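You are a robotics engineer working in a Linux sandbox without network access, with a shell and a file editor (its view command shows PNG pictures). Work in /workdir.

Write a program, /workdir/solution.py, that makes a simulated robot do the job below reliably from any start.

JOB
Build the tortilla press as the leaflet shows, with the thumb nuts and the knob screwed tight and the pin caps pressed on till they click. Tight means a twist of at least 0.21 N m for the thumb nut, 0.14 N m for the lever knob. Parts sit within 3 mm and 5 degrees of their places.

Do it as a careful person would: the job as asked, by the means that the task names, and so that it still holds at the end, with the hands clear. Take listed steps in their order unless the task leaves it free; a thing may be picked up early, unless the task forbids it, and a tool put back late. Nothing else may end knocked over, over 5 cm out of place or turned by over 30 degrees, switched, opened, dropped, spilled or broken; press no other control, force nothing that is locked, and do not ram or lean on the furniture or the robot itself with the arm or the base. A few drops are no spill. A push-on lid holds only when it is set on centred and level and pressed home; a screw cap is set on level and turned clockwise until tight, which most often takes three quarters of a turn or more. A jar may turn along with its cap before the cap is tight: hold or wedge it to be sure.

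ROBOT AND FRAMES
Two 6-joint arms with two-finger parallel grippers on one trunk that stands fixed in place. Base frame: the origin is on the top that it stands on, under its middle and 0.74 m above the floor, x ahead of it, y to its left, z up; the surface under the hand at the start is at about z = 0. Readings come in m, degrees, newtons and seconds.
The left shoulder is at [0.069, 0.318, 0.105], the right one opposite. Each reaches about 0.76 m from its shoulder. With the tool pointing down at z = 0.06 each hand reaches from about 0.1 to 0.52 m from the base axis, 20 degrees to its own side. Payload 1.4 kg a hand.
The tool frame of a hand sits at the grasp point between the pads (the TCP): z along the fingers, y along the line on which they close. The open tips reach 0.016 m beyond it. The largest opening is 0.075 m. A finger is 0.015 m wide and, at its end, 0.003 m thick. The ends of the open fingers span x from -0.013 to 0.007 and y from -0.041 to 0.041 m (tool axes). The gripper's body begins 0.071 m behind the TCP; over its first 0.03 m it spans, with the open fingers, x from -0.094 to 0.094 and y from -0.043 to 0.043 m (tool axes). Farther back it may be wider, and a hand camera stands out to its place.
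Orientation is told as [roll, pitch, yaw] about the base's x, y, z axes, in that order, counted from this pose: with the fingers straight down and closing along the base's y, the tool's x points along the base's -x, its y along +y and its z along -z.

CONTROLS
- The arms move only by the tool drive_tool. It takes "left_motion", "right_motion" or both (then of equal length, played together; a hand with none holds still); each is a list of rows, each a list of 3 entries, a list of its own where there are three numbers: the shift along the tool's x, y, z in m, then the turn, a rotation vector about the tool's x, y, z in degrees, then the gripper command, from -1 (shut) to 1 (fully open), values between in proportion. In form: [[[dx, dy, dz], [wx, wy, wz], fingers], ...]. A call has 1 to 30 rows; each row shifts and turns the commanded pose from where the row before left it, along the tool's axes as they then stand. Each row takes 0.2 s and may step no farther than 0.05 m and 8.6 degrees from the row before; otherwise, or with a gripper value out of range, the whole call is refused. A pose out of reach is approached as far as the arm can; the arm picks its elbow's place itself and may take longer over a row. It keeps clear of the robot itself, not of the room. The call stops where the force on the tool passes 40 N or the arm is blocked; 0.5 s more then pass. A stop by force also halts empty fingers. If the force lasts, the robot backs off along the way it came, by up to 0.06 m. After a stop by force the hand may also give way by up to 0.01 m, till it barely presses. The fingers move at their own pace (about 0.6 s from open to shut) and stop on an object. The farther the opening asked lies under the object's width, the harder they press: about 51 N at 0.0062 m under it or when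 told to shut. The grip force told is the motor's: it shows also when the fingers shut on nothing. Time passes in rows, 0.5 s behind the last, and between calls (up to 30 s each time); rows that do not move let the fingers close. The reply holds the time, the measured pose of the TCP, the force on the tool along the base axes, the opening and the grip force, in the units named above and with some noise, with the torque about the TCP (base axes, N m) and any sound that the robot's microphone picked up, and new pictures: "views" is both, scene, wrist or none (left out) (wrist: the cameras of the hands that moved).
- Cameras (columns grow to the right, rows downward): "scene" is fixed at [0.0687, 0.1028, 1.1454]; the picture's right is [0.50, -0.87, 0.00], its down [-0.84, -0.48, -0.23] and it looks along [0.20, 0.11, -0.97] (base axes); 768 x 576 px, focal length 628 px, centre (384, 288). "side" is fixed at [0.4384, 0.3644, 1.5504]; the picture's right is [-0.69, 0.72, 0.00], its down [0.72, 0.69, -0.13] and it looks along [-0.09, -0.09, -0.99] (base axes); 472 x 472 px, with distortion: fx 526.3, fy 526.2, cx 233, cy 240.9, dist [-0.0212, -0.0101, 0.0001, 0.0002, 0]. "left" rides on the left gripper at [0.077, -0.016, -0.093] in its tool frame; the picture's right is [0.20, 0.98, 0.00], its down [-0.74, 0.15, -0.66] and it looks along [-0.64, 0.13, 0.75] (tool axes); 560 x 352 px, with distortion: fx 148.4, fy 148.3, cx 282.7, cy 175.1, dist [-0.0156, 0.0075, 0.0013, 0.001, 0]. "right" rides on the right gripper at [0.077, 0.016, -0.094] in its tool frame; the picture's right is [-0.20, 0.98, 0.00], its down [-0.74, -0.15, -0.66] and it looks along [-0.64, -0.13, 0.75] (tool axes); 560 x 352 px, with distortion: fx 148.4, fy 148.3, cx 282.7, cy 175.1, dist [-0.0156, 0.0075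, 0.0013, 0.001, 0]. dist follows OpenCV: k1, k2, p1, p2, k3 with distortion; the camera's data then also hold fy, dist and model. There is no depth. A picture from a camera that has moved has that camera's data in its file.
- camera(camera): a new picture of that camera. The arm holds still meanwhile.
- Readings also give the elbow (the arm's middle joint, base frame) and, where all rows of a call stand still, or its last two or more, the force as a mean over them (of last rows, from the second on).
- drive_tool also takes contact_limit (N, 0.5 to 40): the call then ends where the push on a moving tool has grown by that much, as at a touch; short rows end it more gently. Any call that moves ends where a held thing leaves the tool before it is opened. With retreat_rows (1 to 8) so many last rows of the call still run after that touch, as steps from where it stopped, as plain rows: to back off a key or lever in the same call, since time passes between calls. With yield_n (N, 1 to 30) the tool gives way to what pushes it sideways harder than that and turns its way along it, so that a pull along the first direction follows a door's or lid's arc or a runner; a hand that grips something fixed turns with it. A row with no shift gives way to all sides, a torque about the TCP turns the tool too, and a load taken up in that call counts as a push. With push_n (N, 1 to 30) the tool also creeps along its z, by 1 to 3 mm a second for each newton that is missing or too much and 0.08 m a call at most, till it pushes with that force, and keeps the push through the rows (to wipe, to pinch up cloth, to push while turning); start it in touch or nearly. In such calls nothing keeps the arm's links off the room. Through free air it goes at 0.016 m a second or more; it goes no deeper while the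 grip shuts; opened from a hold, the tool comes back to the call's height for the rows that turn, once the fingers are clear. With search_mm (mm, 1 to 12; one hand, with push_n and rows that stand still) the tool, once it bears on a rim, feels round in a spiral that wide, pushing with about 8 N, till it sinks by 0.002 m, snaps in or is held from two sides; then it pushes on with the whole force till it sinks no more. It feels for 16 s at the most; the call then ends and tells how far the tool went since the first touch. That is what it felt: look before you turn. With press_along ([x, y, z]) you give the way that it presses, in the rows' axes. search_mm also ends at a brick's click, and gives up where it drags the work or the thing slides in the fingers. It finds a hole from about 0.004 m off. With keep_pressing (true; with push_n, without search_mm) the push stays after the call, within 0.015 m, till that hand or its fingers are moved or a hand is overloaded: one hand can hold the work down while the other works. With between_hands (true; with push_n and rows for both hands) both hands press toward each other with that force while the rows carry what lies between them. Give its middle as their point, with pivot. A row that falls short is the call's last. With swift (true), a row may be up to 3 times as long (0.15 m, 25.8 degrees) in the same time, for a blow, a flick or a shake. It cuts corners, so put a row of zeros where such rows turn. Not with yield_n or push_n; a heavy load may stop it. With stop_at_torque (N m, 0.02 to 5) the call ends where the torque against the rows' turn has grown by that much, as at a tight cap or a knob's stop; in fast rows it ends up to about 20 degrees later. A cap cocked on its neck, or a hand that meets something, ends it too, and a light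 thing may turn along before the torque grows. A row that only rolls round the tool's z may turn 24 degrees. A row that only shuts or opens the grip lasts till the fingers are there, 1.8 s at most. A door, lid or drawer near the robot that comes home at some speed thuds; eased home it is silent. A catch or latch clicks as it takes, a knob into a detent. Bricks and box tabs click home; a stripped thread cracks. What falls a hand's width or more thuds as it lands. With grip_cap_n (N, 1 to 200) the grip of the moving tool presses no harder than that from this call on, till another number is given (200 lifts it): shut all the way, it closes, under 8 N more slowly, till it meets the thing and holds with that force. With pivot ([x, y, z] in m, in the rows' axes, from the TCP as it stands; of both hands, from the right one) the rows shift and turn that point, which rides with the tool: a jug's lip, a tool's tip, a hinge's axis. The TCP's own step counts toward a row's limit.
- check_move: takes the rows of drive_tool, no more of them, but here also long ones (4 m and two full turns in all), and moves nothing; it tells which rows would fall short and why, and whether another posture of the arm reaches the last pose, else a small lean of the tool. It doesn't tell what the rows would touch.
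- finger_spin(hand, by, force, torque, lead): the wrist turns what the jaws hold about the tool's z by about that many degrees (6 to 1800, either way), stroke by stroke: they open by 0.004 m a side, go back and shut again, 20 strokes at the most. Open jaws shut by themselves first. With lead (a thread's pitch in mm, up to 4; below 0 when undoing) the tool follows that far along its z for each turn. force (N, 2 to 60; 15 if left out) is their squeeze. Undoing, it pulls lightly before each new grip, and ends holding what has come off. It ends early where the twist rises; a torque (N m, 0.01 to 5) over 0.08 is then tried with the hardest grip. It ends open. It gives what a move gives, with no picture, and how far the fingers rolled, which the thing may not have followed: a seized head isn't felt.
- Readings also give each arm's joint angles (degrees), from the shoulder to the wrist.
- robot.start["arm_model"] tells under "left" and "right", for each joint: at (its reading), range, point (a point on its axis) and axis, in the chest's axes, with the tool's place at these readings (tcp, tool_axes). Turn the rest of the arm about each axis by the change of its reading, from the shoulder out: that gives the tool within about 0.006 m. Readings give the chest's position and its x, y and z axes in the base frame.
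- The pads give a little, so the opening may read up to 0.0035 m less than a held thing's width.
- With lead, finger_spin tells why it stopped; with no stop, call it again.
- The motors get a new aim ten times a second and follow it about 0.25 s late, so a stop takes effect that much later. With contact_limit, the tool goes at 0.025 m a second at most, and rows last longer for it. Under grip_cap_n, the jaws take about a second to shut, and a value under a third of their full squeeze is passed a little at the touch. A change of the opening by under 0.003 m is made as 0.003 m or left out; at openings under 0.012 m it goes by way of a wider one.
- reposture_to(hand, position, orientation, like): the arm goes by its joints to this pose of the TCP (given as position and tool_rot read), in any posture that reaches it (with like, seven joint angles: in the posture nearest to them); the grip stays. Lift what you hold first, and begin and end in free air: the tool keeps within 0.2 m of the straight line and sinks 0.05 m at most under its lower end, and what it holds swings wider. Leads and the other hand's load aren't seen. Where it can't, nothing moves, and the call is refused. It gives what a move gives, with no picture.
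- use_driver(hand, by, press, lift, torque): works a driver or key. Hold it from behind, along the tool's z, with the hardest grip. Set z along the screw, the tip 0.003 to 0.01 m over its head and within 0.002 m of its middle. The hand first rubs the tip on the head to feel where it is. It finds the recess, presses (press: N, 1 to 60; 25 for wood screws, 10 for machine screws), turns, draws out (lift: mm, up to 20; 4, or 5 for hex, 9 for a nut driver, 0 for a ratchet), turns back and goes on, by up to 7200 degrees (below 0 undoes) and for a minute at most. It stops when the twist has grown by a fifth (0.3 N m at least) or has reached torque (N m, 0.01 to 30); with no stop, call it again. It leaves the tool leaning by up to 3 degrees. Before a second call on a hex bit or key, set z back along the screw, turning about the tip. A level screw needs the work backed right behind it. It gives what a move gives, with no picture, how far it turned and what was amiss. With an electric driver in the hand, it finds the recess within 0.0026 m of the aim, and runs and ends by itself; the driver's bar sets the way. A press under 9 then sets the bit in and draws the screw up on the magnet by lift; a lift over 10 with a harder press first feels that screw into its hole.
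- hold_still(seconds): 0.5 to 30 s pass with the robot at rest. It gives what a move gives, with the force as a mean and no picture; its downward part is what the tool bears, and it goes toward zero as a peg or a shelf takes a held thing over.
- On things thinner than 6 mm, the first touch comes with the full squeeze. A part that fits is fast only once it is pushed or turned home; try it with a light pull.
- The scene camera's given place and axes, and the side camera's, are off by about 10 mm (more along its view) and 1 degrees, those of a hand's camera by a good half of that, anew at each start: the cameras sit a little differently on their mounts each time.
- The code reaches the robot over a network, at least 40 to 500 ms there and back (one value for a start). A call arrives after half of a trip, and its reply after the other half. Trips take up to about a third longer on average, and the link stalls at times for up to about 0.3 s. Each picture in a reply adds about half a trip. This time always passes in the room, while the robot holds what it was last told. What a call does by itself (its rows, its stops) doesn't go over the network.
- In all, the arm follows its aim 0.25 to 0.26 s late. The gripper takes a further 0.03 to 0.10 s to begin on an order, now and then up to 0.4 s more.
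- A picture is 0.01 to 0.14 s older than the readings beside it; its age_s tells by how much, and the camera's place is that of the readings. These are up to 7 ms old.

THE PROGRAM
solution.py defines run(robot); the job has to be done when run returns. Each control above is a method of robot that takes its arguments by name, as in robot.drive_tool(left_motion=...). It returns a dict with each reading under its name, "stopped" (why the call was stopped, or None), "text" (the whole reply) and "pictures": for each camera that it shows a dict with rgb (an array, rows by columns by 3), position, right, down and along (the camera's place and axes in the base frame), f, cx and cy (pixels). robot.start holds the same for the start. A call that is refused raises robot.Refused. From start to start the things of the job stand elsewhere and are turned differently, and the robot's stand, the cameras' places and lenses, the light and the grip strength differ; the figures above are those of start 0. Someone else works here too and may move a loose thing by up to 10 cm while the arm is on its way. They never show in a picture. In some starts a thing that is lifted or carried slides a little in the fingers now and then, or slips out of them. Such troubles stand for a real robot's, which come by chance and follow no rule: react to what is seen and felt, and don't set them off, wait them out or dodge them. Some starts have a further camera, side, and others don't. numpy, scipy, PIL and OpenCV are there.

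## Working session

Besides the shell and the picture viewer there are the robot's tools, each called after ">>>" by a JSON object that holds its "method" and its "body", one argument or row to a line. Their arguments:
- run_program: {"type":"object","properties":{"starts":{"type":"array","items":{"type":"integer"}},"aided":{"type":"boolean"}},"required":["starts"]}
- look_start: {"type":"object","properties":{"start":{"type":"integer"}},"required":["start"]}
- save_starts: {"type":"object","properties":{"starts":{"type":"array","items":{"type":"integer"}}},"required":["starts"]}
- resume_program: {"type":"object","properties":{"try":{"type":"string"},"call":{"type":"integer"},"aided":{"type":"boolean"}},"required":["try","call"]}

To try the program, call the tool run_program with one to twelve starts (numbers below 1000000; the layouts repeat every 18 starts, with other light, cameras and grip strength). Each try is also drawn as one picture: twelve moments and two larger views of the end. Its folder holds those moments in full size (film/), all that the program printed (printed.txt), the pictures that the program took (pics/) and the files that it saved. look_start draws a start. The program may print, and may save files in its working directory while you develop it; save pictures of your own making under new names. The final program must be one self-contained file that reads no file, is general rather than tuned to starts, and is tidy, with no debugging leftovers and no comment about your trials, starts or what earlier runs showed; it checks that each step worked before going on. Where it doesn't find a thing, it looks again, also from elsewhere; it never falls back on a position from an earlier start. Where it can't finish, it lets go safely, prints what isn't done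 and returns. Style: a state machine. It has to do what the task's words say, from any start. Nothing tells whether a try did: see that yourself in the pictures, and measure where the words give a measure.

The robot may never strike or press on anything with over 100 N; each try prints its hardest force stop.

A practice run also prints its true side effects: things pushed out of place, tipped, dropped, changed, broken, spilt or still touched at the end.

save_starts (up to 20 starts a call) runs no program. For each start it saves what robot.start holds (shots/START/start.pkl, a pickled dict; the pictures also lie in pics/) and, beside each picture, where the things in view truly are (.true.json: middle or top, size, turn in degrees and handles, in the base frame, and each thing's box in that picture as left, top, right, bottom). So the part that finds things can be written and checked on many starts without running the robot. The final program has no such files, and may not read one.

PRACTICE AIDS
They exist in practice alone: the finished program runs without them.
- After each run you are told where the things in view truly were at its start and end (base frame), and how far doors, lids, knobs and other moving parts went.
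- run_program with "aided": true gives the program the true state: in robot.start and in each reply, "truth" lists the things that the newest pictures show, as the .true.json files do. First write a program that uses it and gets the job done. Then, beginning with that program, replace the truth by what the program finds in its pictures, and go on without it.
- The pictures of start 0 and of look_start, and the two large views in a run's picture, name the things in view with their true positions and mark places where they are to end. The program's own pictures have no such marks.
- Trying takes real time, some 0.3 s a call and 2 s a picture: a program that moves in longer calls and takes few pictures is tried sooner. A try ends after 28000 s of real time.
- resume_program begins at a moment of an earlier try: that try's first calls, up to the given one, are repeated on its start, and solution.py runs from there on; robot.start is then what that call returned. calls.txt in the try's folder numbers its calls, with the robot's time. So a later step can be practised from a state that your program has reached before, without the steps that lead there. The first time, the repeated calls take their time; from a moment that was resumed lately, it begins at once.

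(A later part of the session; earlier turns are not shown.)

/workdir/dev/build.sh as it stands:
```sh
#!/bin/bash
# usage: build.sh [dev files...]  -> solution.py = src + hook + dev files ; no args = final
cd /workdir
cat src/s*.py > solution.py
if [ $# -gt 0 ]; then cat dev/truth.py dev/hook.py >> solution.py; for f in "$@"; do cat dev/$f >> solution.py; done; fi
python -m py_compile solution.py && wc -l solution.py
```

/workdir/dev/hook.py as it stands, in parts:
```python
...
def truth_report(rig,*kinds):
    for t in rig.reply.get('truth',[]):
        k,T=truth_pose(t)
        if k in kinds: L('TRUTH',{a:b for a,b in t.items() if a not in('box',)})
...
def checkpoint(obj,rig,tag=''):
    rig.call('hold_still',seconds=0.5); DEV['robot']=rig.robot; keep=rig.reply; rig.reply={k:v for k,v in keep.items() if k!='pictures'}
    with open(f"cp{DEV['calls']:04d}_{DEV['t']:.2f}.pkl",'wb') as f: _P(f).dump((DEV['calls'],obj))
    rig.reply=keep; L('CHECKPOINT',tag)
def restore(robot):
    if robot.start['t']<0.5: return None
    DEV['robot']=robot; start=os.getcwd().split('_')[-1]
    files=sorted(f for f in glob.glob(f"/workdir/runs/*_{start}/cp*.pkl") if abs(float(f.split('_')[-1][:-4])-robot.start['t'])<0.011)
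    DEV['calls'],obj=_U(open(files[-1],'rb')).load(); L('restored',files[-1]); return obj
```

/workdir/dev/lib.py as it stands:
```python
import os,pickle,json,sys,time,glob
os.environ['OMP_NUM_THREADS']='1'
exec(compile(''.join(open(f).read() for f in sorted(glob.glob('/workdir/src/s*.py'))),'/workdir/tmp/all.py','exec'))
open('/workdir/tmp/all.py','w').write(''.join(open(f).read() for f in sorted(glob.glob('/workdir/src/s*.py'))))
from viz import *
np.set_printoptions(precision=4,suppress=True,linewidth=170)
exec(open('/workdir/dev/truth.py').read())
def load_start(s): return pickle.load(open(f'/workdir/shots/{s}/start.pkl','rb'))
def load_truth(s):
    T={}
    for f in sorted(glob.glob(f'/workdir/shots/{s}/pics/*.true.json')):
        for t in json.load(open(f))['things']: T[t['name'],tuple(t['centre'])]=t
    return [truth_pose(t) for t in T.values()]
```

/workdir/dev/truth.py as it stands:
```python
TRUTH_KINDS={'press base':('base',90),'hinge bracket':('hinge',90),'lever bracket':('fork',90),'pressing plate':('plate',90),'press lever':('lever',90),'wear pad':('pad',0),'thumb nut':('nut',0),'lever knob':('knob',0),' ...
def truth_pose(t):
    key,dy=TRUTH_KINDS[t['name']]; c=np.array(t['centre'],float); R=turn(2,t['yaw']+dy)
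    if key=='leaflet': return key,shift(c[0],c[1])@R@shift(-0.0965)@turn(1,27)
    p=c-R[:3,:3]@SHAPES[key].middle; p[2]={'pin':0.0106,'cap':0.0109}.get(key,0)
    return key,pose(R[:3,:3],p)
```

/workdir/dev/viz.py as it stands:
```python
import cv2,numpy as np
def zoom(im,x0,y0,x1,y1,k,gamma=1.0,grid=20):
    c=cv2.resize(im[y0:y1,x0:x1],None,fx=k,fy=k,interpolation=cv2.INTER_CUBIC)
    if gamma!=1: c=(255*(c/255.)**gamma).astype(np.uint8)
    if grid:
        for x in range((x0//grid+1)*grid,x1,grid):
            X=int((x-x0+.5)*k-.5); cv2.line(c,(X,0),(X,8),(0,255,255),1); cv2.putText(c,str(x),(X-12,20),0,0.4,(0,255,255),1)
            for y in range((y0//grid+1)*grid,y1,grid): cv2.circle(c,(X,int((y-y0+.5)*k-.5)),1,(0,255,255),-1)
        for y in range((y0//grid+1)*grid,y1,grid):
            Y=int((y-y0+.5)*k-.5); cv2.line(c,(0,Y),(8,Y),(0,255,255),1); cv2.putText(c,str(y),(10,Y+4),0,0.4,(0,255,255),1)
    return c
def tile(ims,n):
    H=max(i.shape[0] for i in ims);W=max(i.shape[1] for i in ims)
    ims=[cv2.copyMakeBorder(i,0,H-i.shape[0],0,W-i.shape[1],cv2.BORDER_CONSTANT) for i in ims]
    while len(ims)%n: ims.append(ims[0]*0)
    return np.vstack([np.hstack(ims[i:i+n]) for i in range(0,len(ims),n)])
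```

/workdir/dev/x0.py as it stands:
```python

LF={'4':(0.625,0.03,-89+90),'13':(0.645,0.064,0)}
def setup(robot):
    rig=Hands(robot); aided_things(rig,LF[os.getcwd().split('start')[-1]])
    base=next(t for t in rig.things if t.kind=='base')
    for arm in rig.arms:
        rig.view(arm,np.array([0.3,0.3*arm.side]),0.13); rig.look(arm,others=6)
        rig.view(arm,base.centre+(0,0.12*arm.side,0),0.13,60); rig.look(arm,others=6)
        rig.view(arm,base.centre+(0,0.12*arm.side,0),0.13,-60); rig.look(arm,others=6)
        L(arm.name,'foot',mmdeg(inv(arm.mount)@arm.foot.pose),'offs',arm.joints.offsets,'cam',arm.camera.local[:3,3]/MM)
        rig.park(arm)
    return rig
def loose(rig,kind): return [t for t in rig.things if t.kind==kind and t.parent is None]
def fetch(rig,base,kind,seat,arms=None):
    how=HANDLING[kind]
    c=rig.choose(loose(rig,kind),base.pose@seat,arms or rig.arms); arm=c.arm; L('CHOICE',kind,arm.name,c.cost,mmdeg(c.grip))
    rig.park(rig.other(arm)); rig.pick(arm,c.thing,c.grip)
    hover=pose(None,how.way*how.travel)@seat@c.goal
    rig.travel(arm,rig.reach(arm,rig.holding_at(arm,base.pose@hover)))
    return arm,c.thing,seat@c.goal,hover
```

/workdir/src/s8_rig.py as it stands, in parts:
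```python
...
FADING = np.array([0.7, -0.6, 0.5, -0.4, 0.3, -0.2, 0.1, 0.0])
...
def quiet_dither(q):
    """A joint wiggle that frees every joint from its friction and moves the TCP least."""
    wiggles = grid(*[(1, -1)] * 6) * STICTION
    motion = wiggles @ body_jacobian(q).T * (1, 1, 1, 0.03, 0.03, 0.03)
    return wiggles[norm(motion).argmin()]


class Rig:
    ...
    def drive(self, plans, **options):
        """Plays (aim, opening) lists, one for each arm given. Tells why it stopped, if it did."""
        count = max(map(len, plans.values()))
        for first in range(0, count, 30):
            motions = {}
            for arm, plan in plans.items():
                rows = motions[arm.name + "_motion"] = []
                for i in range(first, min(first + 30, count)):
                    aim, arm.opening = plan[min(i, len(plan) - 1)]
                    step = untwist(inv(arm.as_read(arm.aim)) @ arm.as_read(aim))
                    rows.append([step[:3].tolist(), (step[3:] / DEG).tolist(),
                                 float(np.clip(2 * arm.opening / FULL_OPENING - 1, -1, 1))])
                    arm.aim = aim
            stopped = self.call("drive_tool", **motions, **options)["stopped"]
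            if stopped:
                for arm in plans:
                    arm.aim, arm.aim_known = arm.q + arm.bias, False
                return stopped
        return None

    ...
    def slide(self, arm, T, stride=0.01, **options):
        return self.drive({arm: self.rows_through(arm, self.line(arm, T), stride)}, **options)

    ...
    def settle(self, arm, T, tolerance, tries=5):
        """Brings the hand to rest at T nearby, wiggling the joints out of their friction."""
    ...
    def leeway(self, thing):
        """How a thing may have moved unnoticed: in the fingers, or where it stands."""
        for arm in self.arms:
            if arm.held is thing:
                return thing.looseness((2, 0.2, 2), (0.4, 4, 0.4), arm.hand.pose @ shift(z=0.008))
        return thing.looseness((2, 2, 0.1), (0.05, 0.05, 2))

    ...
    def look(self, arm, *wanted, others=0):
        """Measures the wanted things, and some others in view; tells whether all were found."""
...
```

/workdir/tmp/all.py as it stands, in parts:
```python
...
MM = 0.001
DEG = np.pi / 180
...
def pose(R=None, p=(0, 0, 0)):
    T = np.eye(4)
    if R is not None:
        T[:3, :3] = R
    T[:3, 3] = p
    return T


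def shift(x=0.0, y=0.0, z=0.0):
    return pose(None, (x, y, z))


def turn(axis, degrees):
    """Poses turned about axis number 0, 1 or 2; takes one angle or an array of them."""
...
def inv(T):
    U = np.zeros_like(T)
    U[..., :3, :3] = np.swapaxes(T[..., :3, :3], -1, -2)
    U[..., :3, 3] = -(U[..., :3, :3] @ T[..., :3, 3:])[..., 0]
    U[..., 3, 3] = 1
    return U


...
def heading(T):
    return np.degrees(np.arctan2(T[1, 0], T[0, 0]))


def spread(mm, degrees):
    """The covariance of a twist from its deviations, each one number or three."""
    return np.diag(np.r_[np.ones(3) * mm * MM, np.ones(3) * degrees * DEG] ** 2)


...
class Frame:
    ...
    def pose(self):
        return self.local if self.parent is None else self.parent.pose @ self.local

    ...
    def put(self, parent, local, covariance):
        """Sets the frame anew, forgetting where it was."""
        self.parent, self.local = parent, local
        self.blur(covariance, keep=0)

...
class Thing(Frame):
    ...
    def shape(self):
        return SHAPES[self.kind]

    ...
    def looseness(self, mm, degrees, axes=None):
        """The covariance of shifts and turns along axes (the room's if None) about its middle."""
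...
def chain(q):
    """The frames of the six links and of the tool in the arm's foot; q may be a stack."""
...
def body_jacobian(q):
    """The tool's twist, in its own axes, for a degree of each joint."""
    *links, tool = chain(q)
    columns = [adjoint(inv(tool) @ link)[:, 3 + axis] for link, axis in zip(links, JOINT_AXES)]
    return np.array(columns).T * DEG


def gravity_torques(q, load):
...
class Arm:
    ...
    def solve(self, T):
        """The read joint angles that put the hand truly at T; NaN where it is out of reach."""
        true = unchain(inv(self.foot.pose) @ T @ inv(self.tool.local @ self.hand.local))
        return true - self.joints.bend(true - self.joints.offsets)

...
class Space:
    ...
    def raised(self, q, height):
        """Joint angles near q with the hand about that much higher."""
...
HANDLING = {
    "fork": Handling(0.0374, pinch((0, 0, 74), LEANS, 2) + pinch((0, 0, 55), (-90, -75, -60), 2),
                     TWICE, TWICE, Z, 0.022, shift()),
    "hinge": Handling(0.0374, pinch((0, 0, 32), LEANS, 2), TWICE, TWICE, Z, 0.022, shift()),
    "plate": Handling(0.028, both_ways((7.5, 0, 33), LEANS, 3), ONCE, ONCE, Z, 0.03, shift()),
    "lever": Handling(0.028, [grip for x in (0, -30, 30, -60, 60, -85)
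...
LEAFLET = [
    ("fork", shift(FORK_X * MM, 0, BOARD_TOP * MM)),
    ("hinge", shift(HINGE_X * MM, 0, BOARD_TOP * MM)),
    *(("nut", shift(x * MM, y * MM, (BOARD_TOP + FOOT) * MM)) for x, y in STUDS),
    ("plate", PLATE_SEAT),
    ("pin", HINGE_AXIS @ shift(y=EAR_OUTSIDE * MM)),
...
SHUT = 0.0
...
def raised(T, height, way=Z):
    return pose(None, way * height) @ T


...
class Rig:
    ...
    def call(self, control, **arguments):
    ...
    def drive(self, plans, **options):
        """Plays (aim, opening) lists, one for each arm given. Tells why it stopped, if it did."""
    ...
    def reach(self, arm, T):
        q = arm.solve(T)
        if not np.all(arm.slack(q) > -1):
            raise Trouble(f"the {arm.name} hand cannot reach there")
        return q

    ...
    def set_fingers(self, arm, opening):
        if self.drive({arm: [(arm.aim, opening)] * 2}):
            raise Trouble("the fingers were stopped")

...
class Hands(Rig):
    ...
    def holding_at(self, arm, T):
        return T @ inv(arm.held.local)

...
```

View /workdir/tmp/a.png

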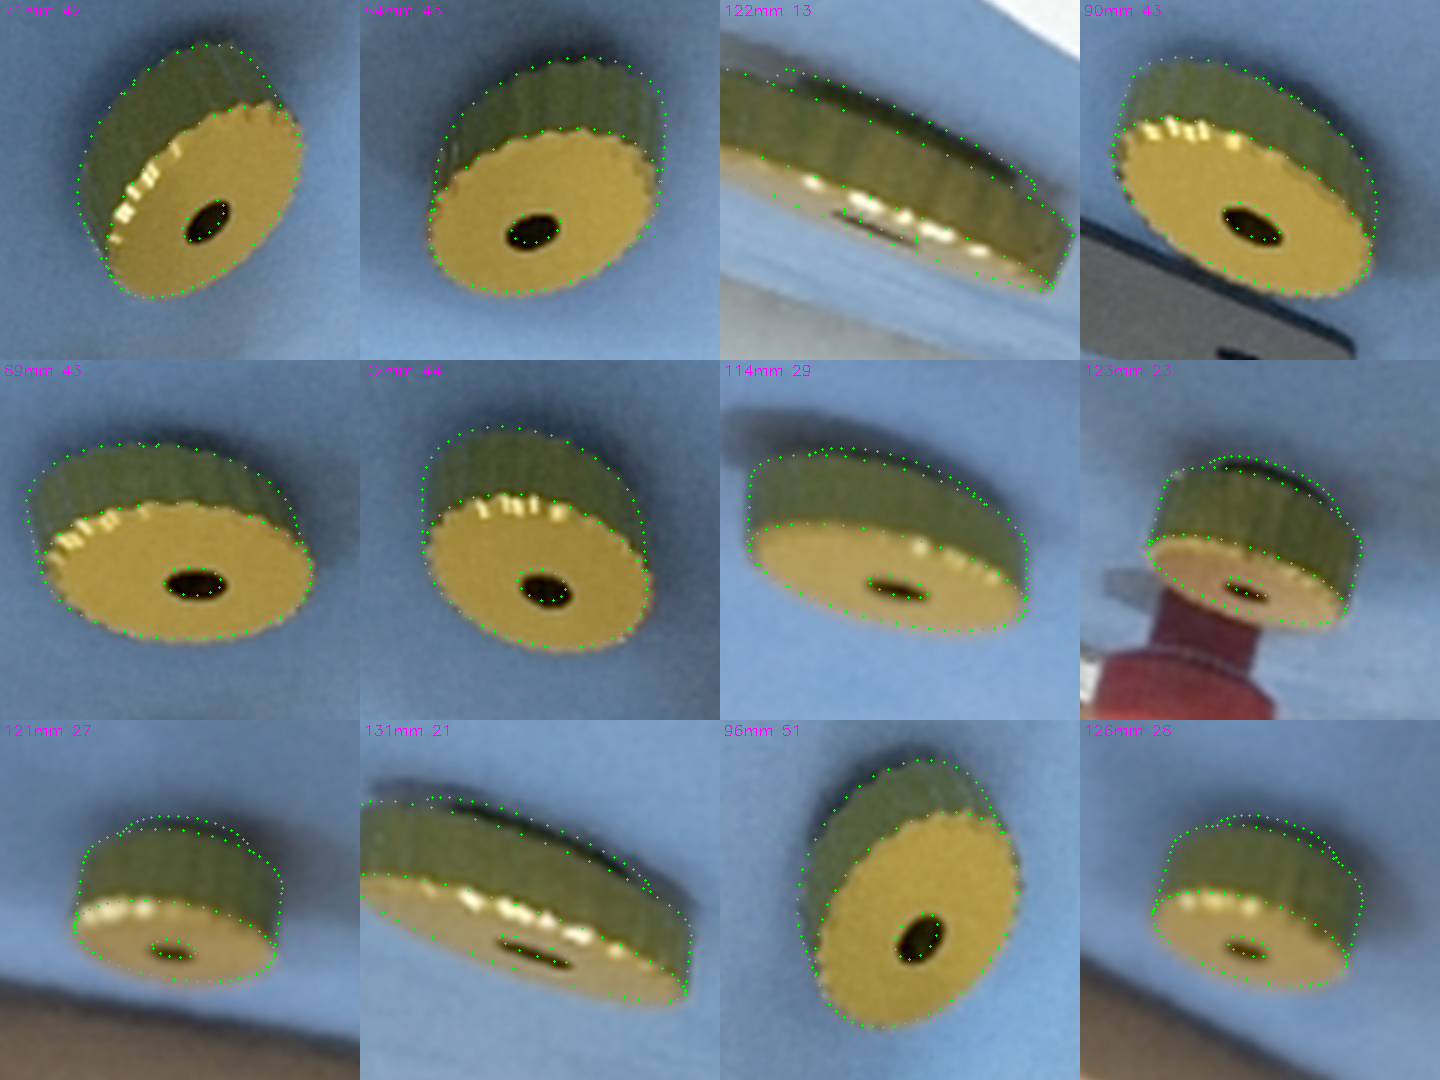

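```bash
cd /workdir/dev; df -h /workdir | tail -1; cat > x3.py <<'E'
def arc(rig,arm,A,grip,a0,a1,dz0,dz1,step=8):
    n=int(np.ceil(abs(a1-a0)/step)); sh=np.arange(1,n+1)/n
    return [(rig.reach(arm,raised(A@turn(2,a0+(a1-a0)*s)@grip,dz0+(dz1-dz0)*s))+arm.bias) for s in sh]
def run(robot):
    rig=restore(robot); base=next(t for t in rig.things if t.kind=='base'); arm=rig.arms[0]
    nut=next(t for t in rig.things if t.kind=='nut' and t.parent is base); seat=LEAFLET[4][1]
    def rep(tag):
        r=next(t for t in rig.reply['truth'] if t['name']=='thumb nut' and t['centre'][2]>0.02)
        b=next(t for t in rig.reply['truth'] if t['name']=='press base')
        print(tag,r['centre'],r['yaw'],r['tilt'],r['foot_top_z'],b['centre'][:2],b['yaw'],'M',rig.reply['left_wrist_torque'][2],'dq6',round((arm.q-arm.aim)[5],2),rig.reply['stopped'])
    arm.bias[:]=(0.2,-0.3,0,0,0,0); z=0.008
    grip=HANDLING['nut'].grips[4].pose; A=base.pose@seat
    A=A@turn(2,heading(inv(A)@arm.hand.pose@inv(grip)))
    for k in range(14):
        rig.drive({arm:[(arm.aim,0.040)]*2+[(q,0.040) for q in arc(rig,arm,A,grip,0,180,z,z,15)]},swift=True); rep('back')
        rig.set_fingers(arm,SHUT)
        st=rig.drive({arm:[(q,SHUT) for q in arc(rig,arm,A,grip,180,0,z-0.001,z-0.002,15)]},swift=True,stop_at_torque=0.25,grip_cap_n=15); rep('turned')
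        z=max(z-0.0005,0.003)
        if st: print(rig.reply['text'][-300:]); break
    checkpoint(rig,rig,'end')
E
./build.sh x0.py x3.py
```

```text
/dev/vda        252G  2.1G   80G   3% /
1589 solution.py
```

>>> {"method": "resume_program", "body": {
  "try": "015_start13",
  "call": 119,
  "aided": true
}}

```text
start 13: the program ran to its end; ended at 335 s after 40 calls; force stops 0; side effects: press hinge nut is still touched; picture: runs/016_start13/film.png
truly, at the start (base frame, m): press base middle [0.311, 0.042, 0.021], turned -84.0 degrees; hinge bracket middle [0.194, 0.382, 0.025], turned -180.0 degrees; lever bracket middle [0.233, -0.162, 0.046], turned -6.0 degrees; pressing plate middle [0.459, 0.417, 0.031], turned -88.0 degrees; pivot pin middle [0.376, 0.227, 0.011], turned 50.0 degrees; wear pad middle [0.299, -0.251, 0.009], turned 5.0 degrees; press lever middle [0.261, -0.462, 0.017], turned 143.0 degrees; pivot pin middle [0.433, 0.244, 0.011], turned 50.0 degrees; thumb nut middle [0.205, 0.195, 0.008], turned 153.0 degrees; thumb nut middle [0.509, 0.155, 0.008], turned 55.0 degrees; thumb nut middle [0.118, -0.195, 0.008], turned -166.0 degrees; thumb nut middle [0.407, -0.22, 0.008], turned -107.0 degrees; pin cap middle [0.261, -0.109, 0.011], turned -24.0 degrees; pin cap middle [0.374, -0.132, 0.011], turned -42.0 degrees; lever knob middle [0.474, -0.286, 0.017], turned 180.0 degrees; pin rest middle [0.408, 0.225, 0.007], turned -73.0 degrees
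truly, at the end (base frame, m): press base middle [0.311, 0.042, 0.021], turned -84.0 degrees; hinge bracket middle [0.43, 0.053, 0.051], turned 96.0 degrees; lever bracket middle [0.194, 0.03, 0.072], turned -84.0 degrees; pressing plate middle [0.459, 0.417, 0.031], turned -88.0 degrees; pivot pin middle [0.376, 0.227, 0.011], turned 50.0 degrees; wear pad middle [0.299, -0.251, 0.009], turned 5.0 degrees; press lever middle [0.261, -0.462, 0.017], turned 143.0 degrees; pivot pin middle [0.433, 0.244, 0.011], turned 50.0 degrees; thumb nut middle [0.421, 0.122, 0.037], turned 69.0 degrees; thumb nut middle [0.509, 0.155, 0.008], turned 55.0 degrees; thumb nut middle [0.118, -0.195, 0.008], turned -166.0 degrees; thumb nut middle [0.407, -0.22, 0.008], turned -107.0 degrees; pin cap middle [0.261, -0.109, 0.011], turned -24.0 degrees; pin cap middle [0.374, -0.132, 0.011], turned -42.0 degrees; lever knob middle [0.474, -0.286, 0.017], turned 180.0 degrees; pin rest middle [0.408, 0.225, 0.007], turned -73.0 degrees
.042] -84.0 M 0.08 dq6 -0.9 None
back [0.421, 0.122, 0.043] 92.0 0 [0.035, 0.05] [0.311, 0.042] -84.0 M -0.03 dq6 -0.17 None
turned [0.421, 0.122, 0.042] -86.0 0 [0.034, 0.05] [0.311, 0.042] -84.0 M 0.08 dq6 -0.68 None
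back [0.421, 0.122, 0.042] -86.0 0 [0.035, 0.05] [0.311, 0.042] -84.0 M -0.04 dq6 -0.35 None
turned [0.421, 0.122, 0.042] 97.0 0 [0.034, 0.049] [0.311, 0.042] -84.0 M 0.03 dq6 -0.85 None
back [0.421, 0.122, 0.042] 97.0 0 [0.034, 0.049] [0.311, 0.042] -84.0 M -0.02 dq6 -0.28 None
turned [0.421, 0.122, 0.041] -81.0 0 [0.034, 0.049] [0.311, 0.042] -84.0 M 0.12 dq6 -0.71 None
back [0.421, 0.122, 0.041] -81.0 0 [0.034, 0.049] [0.311, 0.042] -84.0 M 0.0 dq6 -0.17 None
turned [0.421, 0.122, 0.041] 113.0 0 [0.033, 0.048] [0.311, 0.042] -84.0 M 0.06 dq6 -1.08 None
back [0.421, 0.122, 0.041] 113.0 0 [0.033, 0.048] [0.311, 0.042] -84.0 M -0.04 dq6 -0.6 None
turned [0.421, 0.122, 0.04] -66.0 0 [0.033, 0.048] [0.311, 0.042] -84.0 M 0.09 dq6 -0.81 None
back [0.421, 0.122, 0.04] -66.0 0 [0.033, 0.048] [0.311, 0.042] -84.0 M -0.03 dq6 -0.34 None
turned [0.421, 0.122, 0.04] 114.0 0 [0.032, 0.047] [0.311, 0.042] -84.0 M 0.09 dq6 -1.04 None
back [0.421, 0.122, 0.04] 114.0 0 [0.032, 0.047] [0.311, 0.042] -84.0 M -0.04 dq6 -0.53 None
turned [0.421, 0.122, 0.039] -66.0 0 [0.032, 0.047] [0.311, 0.042] -84.0 M 0.09 dq6 -0.79 None
back [0.421, 0.122, 0.039] -66.0 0 [0.032, 0.047] [0.311, 0.042] -84.0 M -0.03 dq6 -0.26 None
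turned [0.421, 0.122, 0.039] 114.0 0 [0.031, 0.046] [0.311, 0.042] -84.0 M 0.05 dq6 -0.97 None
back [0.421, 0.122, 0.039] 114.0 0 [0.031, 0.046] [0.311, 0.042] -84.0 M -0.07 dq6 -0.57 None
turned [0.421, 0.122, 0.038] -65.0 0 [0.031, 0.046] [0.311, 0.042] -84.0 M 0.03 dq6 -1.16 None
back [0.421, 0.122, 0.038] -65.0 0 [0.031, 0.046] [0.311, 0.042] -84.0 M -0.05 dq6 -0.36 None
turned [0.421, 0.122, 0.038] 115.0 0 [0.03, 0.045] [0.311, 0.042] -84.0 M 0.06 dq6 -1.03 None
back [0.421, 0.122, 0.038] 114.0 0 [0.03, 0.045] [0.311, 0.042] -84.0 M -0.04 dq6 -0.41 None
turned [0.421, 0.122, 0.037] 69.0 0 [0.03, 0.045] [0.311, 0.042] -84.0 M -0.06 dq6 0.0 stopped in row 4 (left hand): the torque grew by the amount asked; the commanded pose is now the measured one
451, -0.2819, 0.3649]
left joints allow a turn about the tool's z of: [190.0, -50.0]
chest position: [-0.0001, -0.0002, 0.105]
chest axes: [[1.0, 0.0, 0.0], [0.0, 1.0, 0.0], [0.0, 0.0, 1.0]]
stopped in row 4 (left hand): the torque grew by the amount asked; the commanded pose is now the measured one
```

```bash
cd /workdir/dev; grep CHECK ../runs/016_start13/log.txt; cat > x4.py <<'E'
def run(robot):
    rig=restore(robot); base=next(t for t in rig.things if t.kind=='base'); arm=rig.arms[0]
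    def rep(tag):
        r=next(t for t in rig.reply['truth'] if t['name']=='thumb nut' and t['centre'][2]>0.02)
        b=next(t for t in rig.reply['truth'] if t['name']=='press base')
        s=[l for l in rig.reply['text'].split('\n') if not l.startswith(('left','right','t:','chest'))]
        print(tag,r['yaw'],b['centre'][:2],b['yaw'],'M',rig.reply['left_wrist_torque'][2],'yaw',rig.reply['left_tool_rot'][2],rig.reply['left_finger_force'],s or '')
    rep('0')
    for cap,n in ((15,5),(200,12)):
        for k in range(n):
            rig.call('drive_tool',left_motion=[[[0,0,0],[0,0,0.5],-1]]*3,grip_cap_n=cap); rep(cap)
            if abs(rig.reply['left_wrist_torque'][2])>1.3: return
E
./build.sh x0.py x4.py
```

```text
[159 335s] CHECKPOINT end
1581 solution.py
```

>>> {"method": "resume_program", "body": {
  "try": "016_start13",
  "call": 159,
  "aided": true
}}

```text
start 13: the program ran to its end; ended at 357 s after 17 calls; force stops 0; side effects: press hinge nut is still touched; picture: runs/017_start13/film.png
truly, at the start (base frame, m): press base middle [0.311, 0.042, 0.021], turned -84.0 degrees; hinge bracket middle [0.194, 0.382, 0.025], turned -180.0 degrees; lever bracket middle [0.233, -0.162, 0.046], turned -6.0 degrees; pressing plate middle [0.459, 0.417, 0.031], turned -88.0 degrees; pivot pin middle [0.376, 0.227, 0.011], turned 50.0 degrees; wear pad middle [0.299, -0.251, 0.009], turned 5.0 degrees; press lever middle [0.261, -0.462, 0.017], turned 143.0 degrees; pivot pin middle [0.433, 0.244, 0.011], turned 50.0 degrees; thumb nut middle [0.205, 0.195, 0.008], turned 153.0 degrees; thumb nut middle [0.509, 0.155, 0.008], turned 55.0 degrees; thumb nut middle [0.118, -0.195, 0.008], turned -166.0 degrees; thumb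 nut middle [0.407, -0.22, 0.008], turned -107.0 degrees; pin cap middle [0.261, -0.109, 0.011], turned -24.0 degrees; pin cap middle [0.374, -0.132, 0.011], turned -42.0 degrees; lever knob middle [0.474, -0.286, 0.017], turned 180.0 degrees; pin rest middle [0.408, 0.225, 0.007], turned -73.0 degrees
truly, at the end (base frame, m): press base middle [0.311, 0.042, 0.021], turned -84.0 degrees; hinge bracket middle [0.43, 0.053, 0.051], turned 96.0 degrees; lever bracket middle [0.194, 0.03, 0.072], turned -84.0 degrees; pressing plate middle [0.459, 0.417, 0.031], turned -88.0 degrees; pivot pin middle [0.376, 0.227, 0.011], turned 50.0 degrees; wear pad middle [0.299, -0.251, 0.009], turned 5.0 degrees; press lever middle [0.261, -0.462, 0.017], turned 143.0 degrees; pivot pin middle [0.433, 0.244, 0.011], turned 50.0 degrees; thumb nut middle [0.421, 0.122, 0.037], turned 53.0 degrees; thumb nut middle [0.509, 0.155, 0.008], turned 55.0 degrees; thumb nut middle [0.118, -0.195, 0.008], turned -166.0 degrees; thumb nut middle [0.407, -0.22, 0.008], turned -107.0 degrees; pin cap middle [0.261, -0.109, 0.011], turned -24.0 degrees; pin cap middle [0.374, -0.132, 0.011], turned -42.0 degrees; lever knob middle [0.474, -0.286, 0.017], turned 180.0 degrees; pin rest middle [0.408, 0.225, 0.007], turned -73.0 degrees
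0 69.0 [0.311, 0.042] -84.0 M 0.08 yaw 41.0 12.9 
15 69.0 [0.311, 0.042] -84.0 M 0.13 yaw 40.6 13.1 
15 68.0 [0.311, 0.042] -84.0 M 0.16 yaw 39.2 13.5 
15 68.0 [0.311, 0.042] -84.0 M 0.2 yaw 37.7 15.0 
15 68.0 [0.311, 0.042] -84.0 M 0.21 yaw 36.6 15.6 
15 68.0 [0.311, 0.042] -84.0 M 0.19 yaw 34.7 16.7 
200 67.0 [0.311, 0.042] -84.0 M 0.27 yaw 33.8 55.8 
200 66.0 [0.311, 0.042] -84.0 M 0.32 yaw 33.0 55.5 
200 65.0 [0.311, 0.042] -84.0 M 0.34 yaw 31.6 55.5 
200 63.0 [0.311, 0.042] -84.0 M 0.37 yaw 30.3 55.1 
200 62.0 [0.311, 0.042] -84.0 M 0.37 yaw 29.1 55.3 
200 61.0 [0.311, 0.042] -84.0 M 0.43 yaw 27.5 55.3 
200 60.0 [0.311, 0.042] -84.0 M 0.61 yaw 26.4 55.1 
200 58.0 [0.311, 0.042] -84.0 M 0.48 yaw 25.3 55.3 
200 57.0 [0.311, 0.042] -84.0 M 0.51 yaw 23.6 55.3 
200 56.0 [0.311, 0.042] -84.0 M 0.58 yaw 22.4 55.5 
200 54.0 [0.311, 0.042] -84.0 M 0.53 yaw 21.1 55.9 
200 53.0 [0.311, 0.042] -84.0 M 0.74 yaw 19.7 55.2
```

```bash
cd /workdir
cd dev; python - <<'E'
s=open('../src/s8_rig.py').read()
s=s.replace("arm.aim, arm.aim_known = arm.q + arm.bias, False","arm.aim, arm.aim_known = arm.q, False")
s=s.replace("return thing.looseness((2, 0.2, 2), (0.4, 4, 0.4), arm.hand.pose @ shift(z=0.008))","return thing.looseness((2, 0.2, 2), (0.4, 4 if thing.shape.radius>0.03 else 0.3, 0.4), arm.hand.pose @ shift(z=0.008))")
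open('../src/s8_rig.py','w').write(s)
E
cat > x5.py <<'E'
def run(robot):
    rig=restore(robot); base=next(t for t in rig.things if t.kind=='base'); arm=rig.arms[0]
    nut=next(t for t in rig.things if t.kind=='nut' and t.parent is base); nut.put(base,shift(z=0.003)@LEAFLET[4][1],spread(0.5,0.2))
    arm.aim=arm.q; arm.bias[:]=0
    rig.drive({arm:[(arm.aim,0.04)]*2},grip_cap_n=200); rig.slide(arm,raised(arm.hand.pose,0.04))
    HANDLING['plate']=HANDLING['plate']._replace(travel=0.042)
    arm,plate,seat,hover=fetch(rig,base,*LEAFLET[6])
    rig.look(arm,plate,base); truth_report(rig,'plate')
    T=rig.holding_at(arm,base.pose@shift(z=0.008)@hover); rig.settle(arm,T,1*MM,3)
    checkpoint(rig,rig,'plate hover')
    q=arm.solve(T)+arm.bias; rng=np.random.default_rng(0); up=np.sign(arm.solve(raised(T,0.005))-arm.solve(T)); up[[0,4,5]]=1
    J=body_jacobian(q); A=np.array([.6,1,.9,1,1.2,1.2]); w=quiet_dither(q)
    V={'app1':[q+up*A,q+up*A,q],'app1.6':[q+up*A*1.6,q+up*A*1.6,q],'app1.6slow':[q+up*A*1.6*s for s in (1,1,.66,.33,0)],'app2.4':[q+up*A*2.4*s for s in (1,1,.5,0)],
       'dith8x2':[q+w*2*s for s in FADING],'dith14':[q+w*1.6*(1-i/13)*(-1)**i for i in range(14)]}
    for name,seq in V.items():
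        E=[]
        for k in range(6):
            rig.drive({arm:[(x,SHUT) for x in [q+up*rng.uniform(-0.3,1.5,6)*A]*2+seq]}); E.append(arm.q-q)
        E=np.array(E); print(name,'mean',E.mean(0),'sd',E.std(0),'tcp sd',(E@J.T)[:,:3].std(0)/MM)
E
./build.sh x0.py x5.py
```

```text
1588 solution.py
```

>>> {"method": "resume_program", "body": {
  "try": "016_start13",
  "call": 159,
  "aided": true
}}

```text
start 13: the program ran to its end; ended at 455 s after 55 calls; force stops 0; side effects: press plate is still touched; picture: runs/018_start13/film.png
truly, at the start (base frame, m): press base middle [0.311, 0.042, 0.021], turned -84.0 degrees; hinge bracket middle [0.194, 0.382, 0.025], turned -180.0 degrees; lever bracket middle [0.233, -0.162, 0.046], turned -6.0 degrees; pressing plate middle [0.459, 0.417, 0.031], turned -88.0 degrees; pivot pin middle [0.376, 0.227, 0.011], turned 50.0 degrees; wear pad middle [0.299, -0.251, 0.009], turned 5.0 degrees; press lever middle [0.261, -0.462, 0.017], turned 143.0 degrees; pivot pin middle [0.433, 0.244, 0.011], turned 50.0 degrees; thumb nut middle [0.205, 0.195, 0.008], turned 153.0 degrees; thumb nut middle [0.509, 0.155, 0.008], turned 55.0 degrees; thumb nut middle [0.118, -0.195, 0.008], turned -166.0 degrees; thumb nut middle [0.407, -0.22, 0.008], turned -107.0 degrees; pin cap middle [0.261, -0.109, 0.011], turned -24.0 degrees; pin cap middle [0.374, -0.132, 0.011], turned -42.0 degrees; lever knob middle [0.474, -0.286, 0.017], turned 180.0 degrees; pin rest middle [0.408, 0.225, 0.007], turned -73.0 degrees
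truly, at the end (base frame, m): press base middle [0.311, 0.042, 0.021], turned -84.0 degrees; hinge bracket middle [0.43, 0.053, 0.051], turned 96.0 degrees; lever bracket middle [0.194, 0.03, 0.072], turned -84.0 degrees; pressing plate middle [0.332, 0.044, 0.107], turned -84.0 degrees; pivot pin middle [0.376, 0.227, 0.011], turned 50.0 degrees; wear pad middle [0.299, -0.251, 0.009], turned 5.0 degrees; press lever middle [0.261, -0.462, 0.017], turned 143.0 degrees; pivot pin middle [0.433, 0.244, 0.011], turned 50.0 degrees; thumb nut middle [0.421, 0.122, 0.037], turned 69.0 degrees; thumb nut middle [0.509, 0.155, 0.008], turned 55.0 degrees; thumb nut middle [0.118, -0.195, 0.008], turned -166.0 degrees; thumb nut middle [0.407, -0.22, 0.008], turned -107.0 degrees; pin cap middle [0.261, -0.109, 0.011], turned -24.0 degrees; pin cap middle [0.374, -0.132, 0.011], turned -42.0 degrees; lever knob middle [0.474, -0.286, 0.017], turned 180.0 degrees; pin rest middle [0.408, 0.225, 0.007], turned -73.0 degrees
app1 mean [ 0.19  1.69  0.56 -0.76  1.18  0.23] sd [0.08 0.13 0.19 0.2  0.13 0.12] tcp sd [0.58 0.18 0.65]
app1.6 mean [ 0.18  1.85  0.45 -0.75  1.14  0.07] sd [0.09 0.15 0.17 0.14 0.03 0.05] tcp sd [0.45 0.44 0.71]
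app1.6slow mean [ 0.13  1.88  0.48 -0.68  1.24  0.13] sd [0.04 0.14 0.14 0.13 0.06 0.07] tcp sd [0.47 0.39 0.33]
app2.4 mean [ 0.15  1.71  0.66 -0.69  1.04  0.11] sd [0.13 0.21 0.34 0.24 0.14 0.14] tcp sd [0.74 0.4  0.56]
dith8x2 mean [-0.06  1.28  0.88 -0.81  0.96 -0.1 ] sd [0.1  0.09 0.11 0.09 0.04 0.08] tcp sd [0.41 0.62 0.54]
dith14 mean [-0.11  1.3   0.75 -0.6   0.96 -0.05] sd [0.03 0.05 0.13 0.11 0.04 0.05] tcp sd [0.21 0.16 0.43]
```

```bash
cd /workdir/runs; d=$(ls -d 0* | tail -1); echo $d; sed -n '1,/CHECKPOINT/p' $d/log.txt | grep -v "picture" | cut -c1-215 | tail -32
```

```text
018_start13
[159 0s] restored /workdir/runs/016_start13/cp0159_335.20.pkl
[160 336s] drive_tool l n=2 p=[418.33 118.18  48.06] lag=[-0.1  0.3 -0. ] dq=[ 0.02 -0.01  0.02 -0.    0.    0.22] F=[-0.9, 0.7, -1.0] M=[0.04, -0.03, 0.07] w=39.6/0.1 {'grip_cap_n': 200}  
[161 338s] drive_tool l n=6 p=[418.28 118.45  84.28] lag=[ 0.22  0.76 -3.79] dq=[ 0.06  0.15  0.62 -0.68  0.06  0.56] F=[-0.4, 0.9, -0.8] M=[0.01, -0.01, 0.01] w=39.6/0.1   
[161 338s] CHOICE plate left 0.07570545516721455 [  7.5   0.   36.    0.  180.    0. ]
[162 339s] reposture_to l n=0 p=[418.75 118.38  83.98] lag=[ 0.62  0.56 -4.09] dq=[ 0.04  0.12  0.72 -0.88  0.1   0.54] F=[1.6, -0.6, -0.5] M=[-0.02, -0.02, -0.03] w=39.6/0.0   
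[163 343s] drive_tool l n=13 p=[444.93 416.41  73.92] lag=[-0.73 -0.91  2.88] dq=[-0.05 -0.7   0.45 -0.12 -0.1  -0.07] F=[0.6, -0.1, 1.0] M=[-0.01, 0.03, 0.02] w=42.7/0.1   
[164 343s]    see plate OK 0.55/629 d [-0.31 -1.98 -0.91 -0.13  0.1   0.01] sd [0.16 0.17 0.25 0.12 0.13 0.09] 0.19s
[164 343s]    see rest OK 0.64/241 d [-0.39  0.3  -0.08  0.01  0.01  0.06] sd [0.29 0.33 0.33 0.11 0.13 0.31] 0.07s
[164 343s]    see pin OK 0.37/156 d [ 1.01  0.4  -0.1  -0.01 -0.03  0.31] sd [0.22 0.36 0.32 0.11 0.13 0.36] 0.06s
[164 343s]    see nut OK 0.56/91 d [-0.06 -0.1   0.07 -0.02  0.   -0.  ] sd [0.41 0.75 0.44 0.12 0.12 0.15] 0.05s
[165 346s] drive_tool l n=8 p=[445.16 417.26  63.16] lag=[-0.18  0.06 -0.88] dq=[ 0.02 -0.    0.21 -0.17 -0.03  0.12] F=[0.2, 0.3, -0.9] M=[-0.03, -0.03, 0.04] w=42.7/0.1   
[166 346s]    see plate OK 0.54/644 d [-0.34 -0.58  0.23  0.01  0.04 -0.  ] sd [0.15 0.17 0.2  0.09 0.11 0.08] 0.20s
[167 348s] drive_tool l n=4 p=[445.26 417.32  41.71] lag=[0.03 0.63 2.65] dq=[ 0.11 -0.13 -0.26  0.33 -0.11  0.3 ] F=[4.0, 1.8, 1.7] M=[-0.04, 0.03, 0.0] w=42.7/0.1   
[168 350s] drive_tool l n=8 p=[444.95 417.03  37.5 ] lag=[-0.32  0.01  1.41] dq=[-0.01 -0.29  0.28 -0.12  0.07  0.02] F=[-0.7, -0.5, -0.1] M=[-0.02, -0.04, 0.02] w=42.7/0.2   
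[169 352s] drive_tool l n=8 p=[446.05 416.69  35.79] lag=[ 0.78 -0.29 -0.29] dq=[-0.03 -0.   -0.02 -0.04 -0.03 -0.04] F=[-0.6, -0.3, -0.2] M=[0.02, -0.02, -0.02] w=42.7/0.0   
[170 354s] drive_tool l n=2 p=[446.25 416.69  35.89] lag=[ 0.43 -0.09  0.01] dq=[-0.07  0.01 -0.08 -0.03  0.06 -0.08] F=[1.0, -0.1, 0.8] M=[0.01, 0.0, -0.03] w=27.8/58.7   
[171 356s] drive_tool l n=6 p=[447.61 416.7   56.96] lag=[  1.31   0.28 -13.89] dq=[-0.01  1.19  1.21 -1.73 -0.06 -0.01] F=[-2.1, -1.1, -6.2] M=[0.04, -0.07, 0.05] w=27.8/57.7   
[172 356s]    see plate OK 0.52/720 d [ 0.06  0.29  0.1  -0.02 -0.06 -0.02] sd [0.16 0.16 0.21 0.11 0.16 0.09] 0.19s
[173 361s] drive_tool l n=18 p=[320.8   44.23  92.75] lag=[ 1.09  2.1  -9.02] dq=[-0.01  0.81  0.84 -0.75  0.73  0.1 ] F=[-4.3, 4.8, -6.9] M=[-0.08, 0.0, -0.07] w=27.8/57.7   
[174 361s]    see base OK 0.61/36 d [-0.3   0.34  0.19  0.06  0.06 -0.02] sd [0.41 0.38 0.44 0.14 0.14 0.13] 0.14s
[174 361s]    see plate OK 0.52/724 d [ 0.03  0.04  0.01  0.    0.02 -0.04] sd [0.13 0.14 0.17 0.08 0.12 0.08] 0.13s
[174 361s] TRUTH {'name': 'pressing plate', 'centre': [0.334, 0.046, 0.089], 'size': [0.18, 0.222, 0.062], 'yaw': -84.0, 'tilt': 1, 'foot_top_z': [0.056, 0.121]}
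[175 364s] drive_tool l n=9 p=[322.32  43.14  97.27] lag=[  3.14   1.21 -12.53] dq=[ 0.07  1.38  0.79 -1.14  0.79 -0.01] F=[-0.1, 1.0, -5.6] M=[-0.02, 0.01, 0.01] w=27.8/57.7   
[176 366s] drive_tool l n=8 p=[320.    43.21 105.11] lag=[ 0.34  0.71 -4.73] dq=[-0.07  1.61  0.68 -0.84  1.11 -0.31] F=[0.7, 0.2, -5.3] M=[0.0, 0.03, 0.02] w=27.8/58.2   
[177 369s] drive_tool l n=8 p=[318.87  43.12 109.45] lag=[-0.46  0.81 -0.43] dq=[-0.09  1.39  0.76 -0.79  1.12  0.12] F=[-1.9, 1.8, -6.0] M=[-0.01, -0.04, 0.02] w=27.8/58.2   
[178 370s] hold_still {'seconds': 0.5}  
[178 370s] CHECKPOINT plate hover
```

```bash
cd /workdir/dev; export OMP_NUM_THREADS=1; python - <<'E'
from lib import *
rows=[l.split() for d in ('015','016','018') for l in open(glob.glob(f'../runs/{d}*/joints.txt')[0])]
D=np.array([[float(x) for x in r[1:]] for r in rows if len(r)==22 and r[3]=='1'])
q=D[:,3:9];aim=D[:,9:15];W=D[:,15:21];tau=[]
for a,w in zip(q,W):
    R=chain(a)[-1][:3,:3]; tau.append(body_jacobian(a).T/DEG@np.r_[R.T@w[:3],R.T@w[3:]])
tau=np.array(tau); dq=q-aim
for j in range(6):
    A=np.c_[dq[:,j],np.ones(len(q))]; c=np.linalg.lstsq(A,tau[:,j],rcond=None)[0]; print(j,c,(tau[:,j]-A@c).std(),tau[:,j].std())
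i=D[:,1]>0.4; print(dq[i][-12:].mean(0),(gravity_torques(q[i][-1],0.6)-gravity_torques(q[i][-1],0)),tau[i][-12:].mean(0),W[i][-12:].mean(0))
E
```

```text
0 [-0.0486  0.0788] 0.2604829632428263 0.2653525947557678
1 [ 1.0012 -0.4038] 0.7578677743884165 0.9853433320225992
2 [ 0.9007 -0.0118] 1.0683821742732014 1.2000463674275095
3 [ 0.332  -0.2781] 0.8073444703876488 0.8328700211476187
4 [0.15   0.0326] 0.11633619819584654 0.14226357289053934
5 [-0.0024 -0.0448] 0.1339160695119266 0.1370963356408351
[-0.084   1.2934  0.8149 -0.7051  0.9614 -0.078 ] [ 0.      2.0174  1.2843 -0.1975  0.1976  0.0041] [-0.0241  1.5986  0.8074 -0.3676  0.136  -0.0294] [ 0.625  -0.7167 -4.6083  0.0125  0.0025 -0.    ]
```

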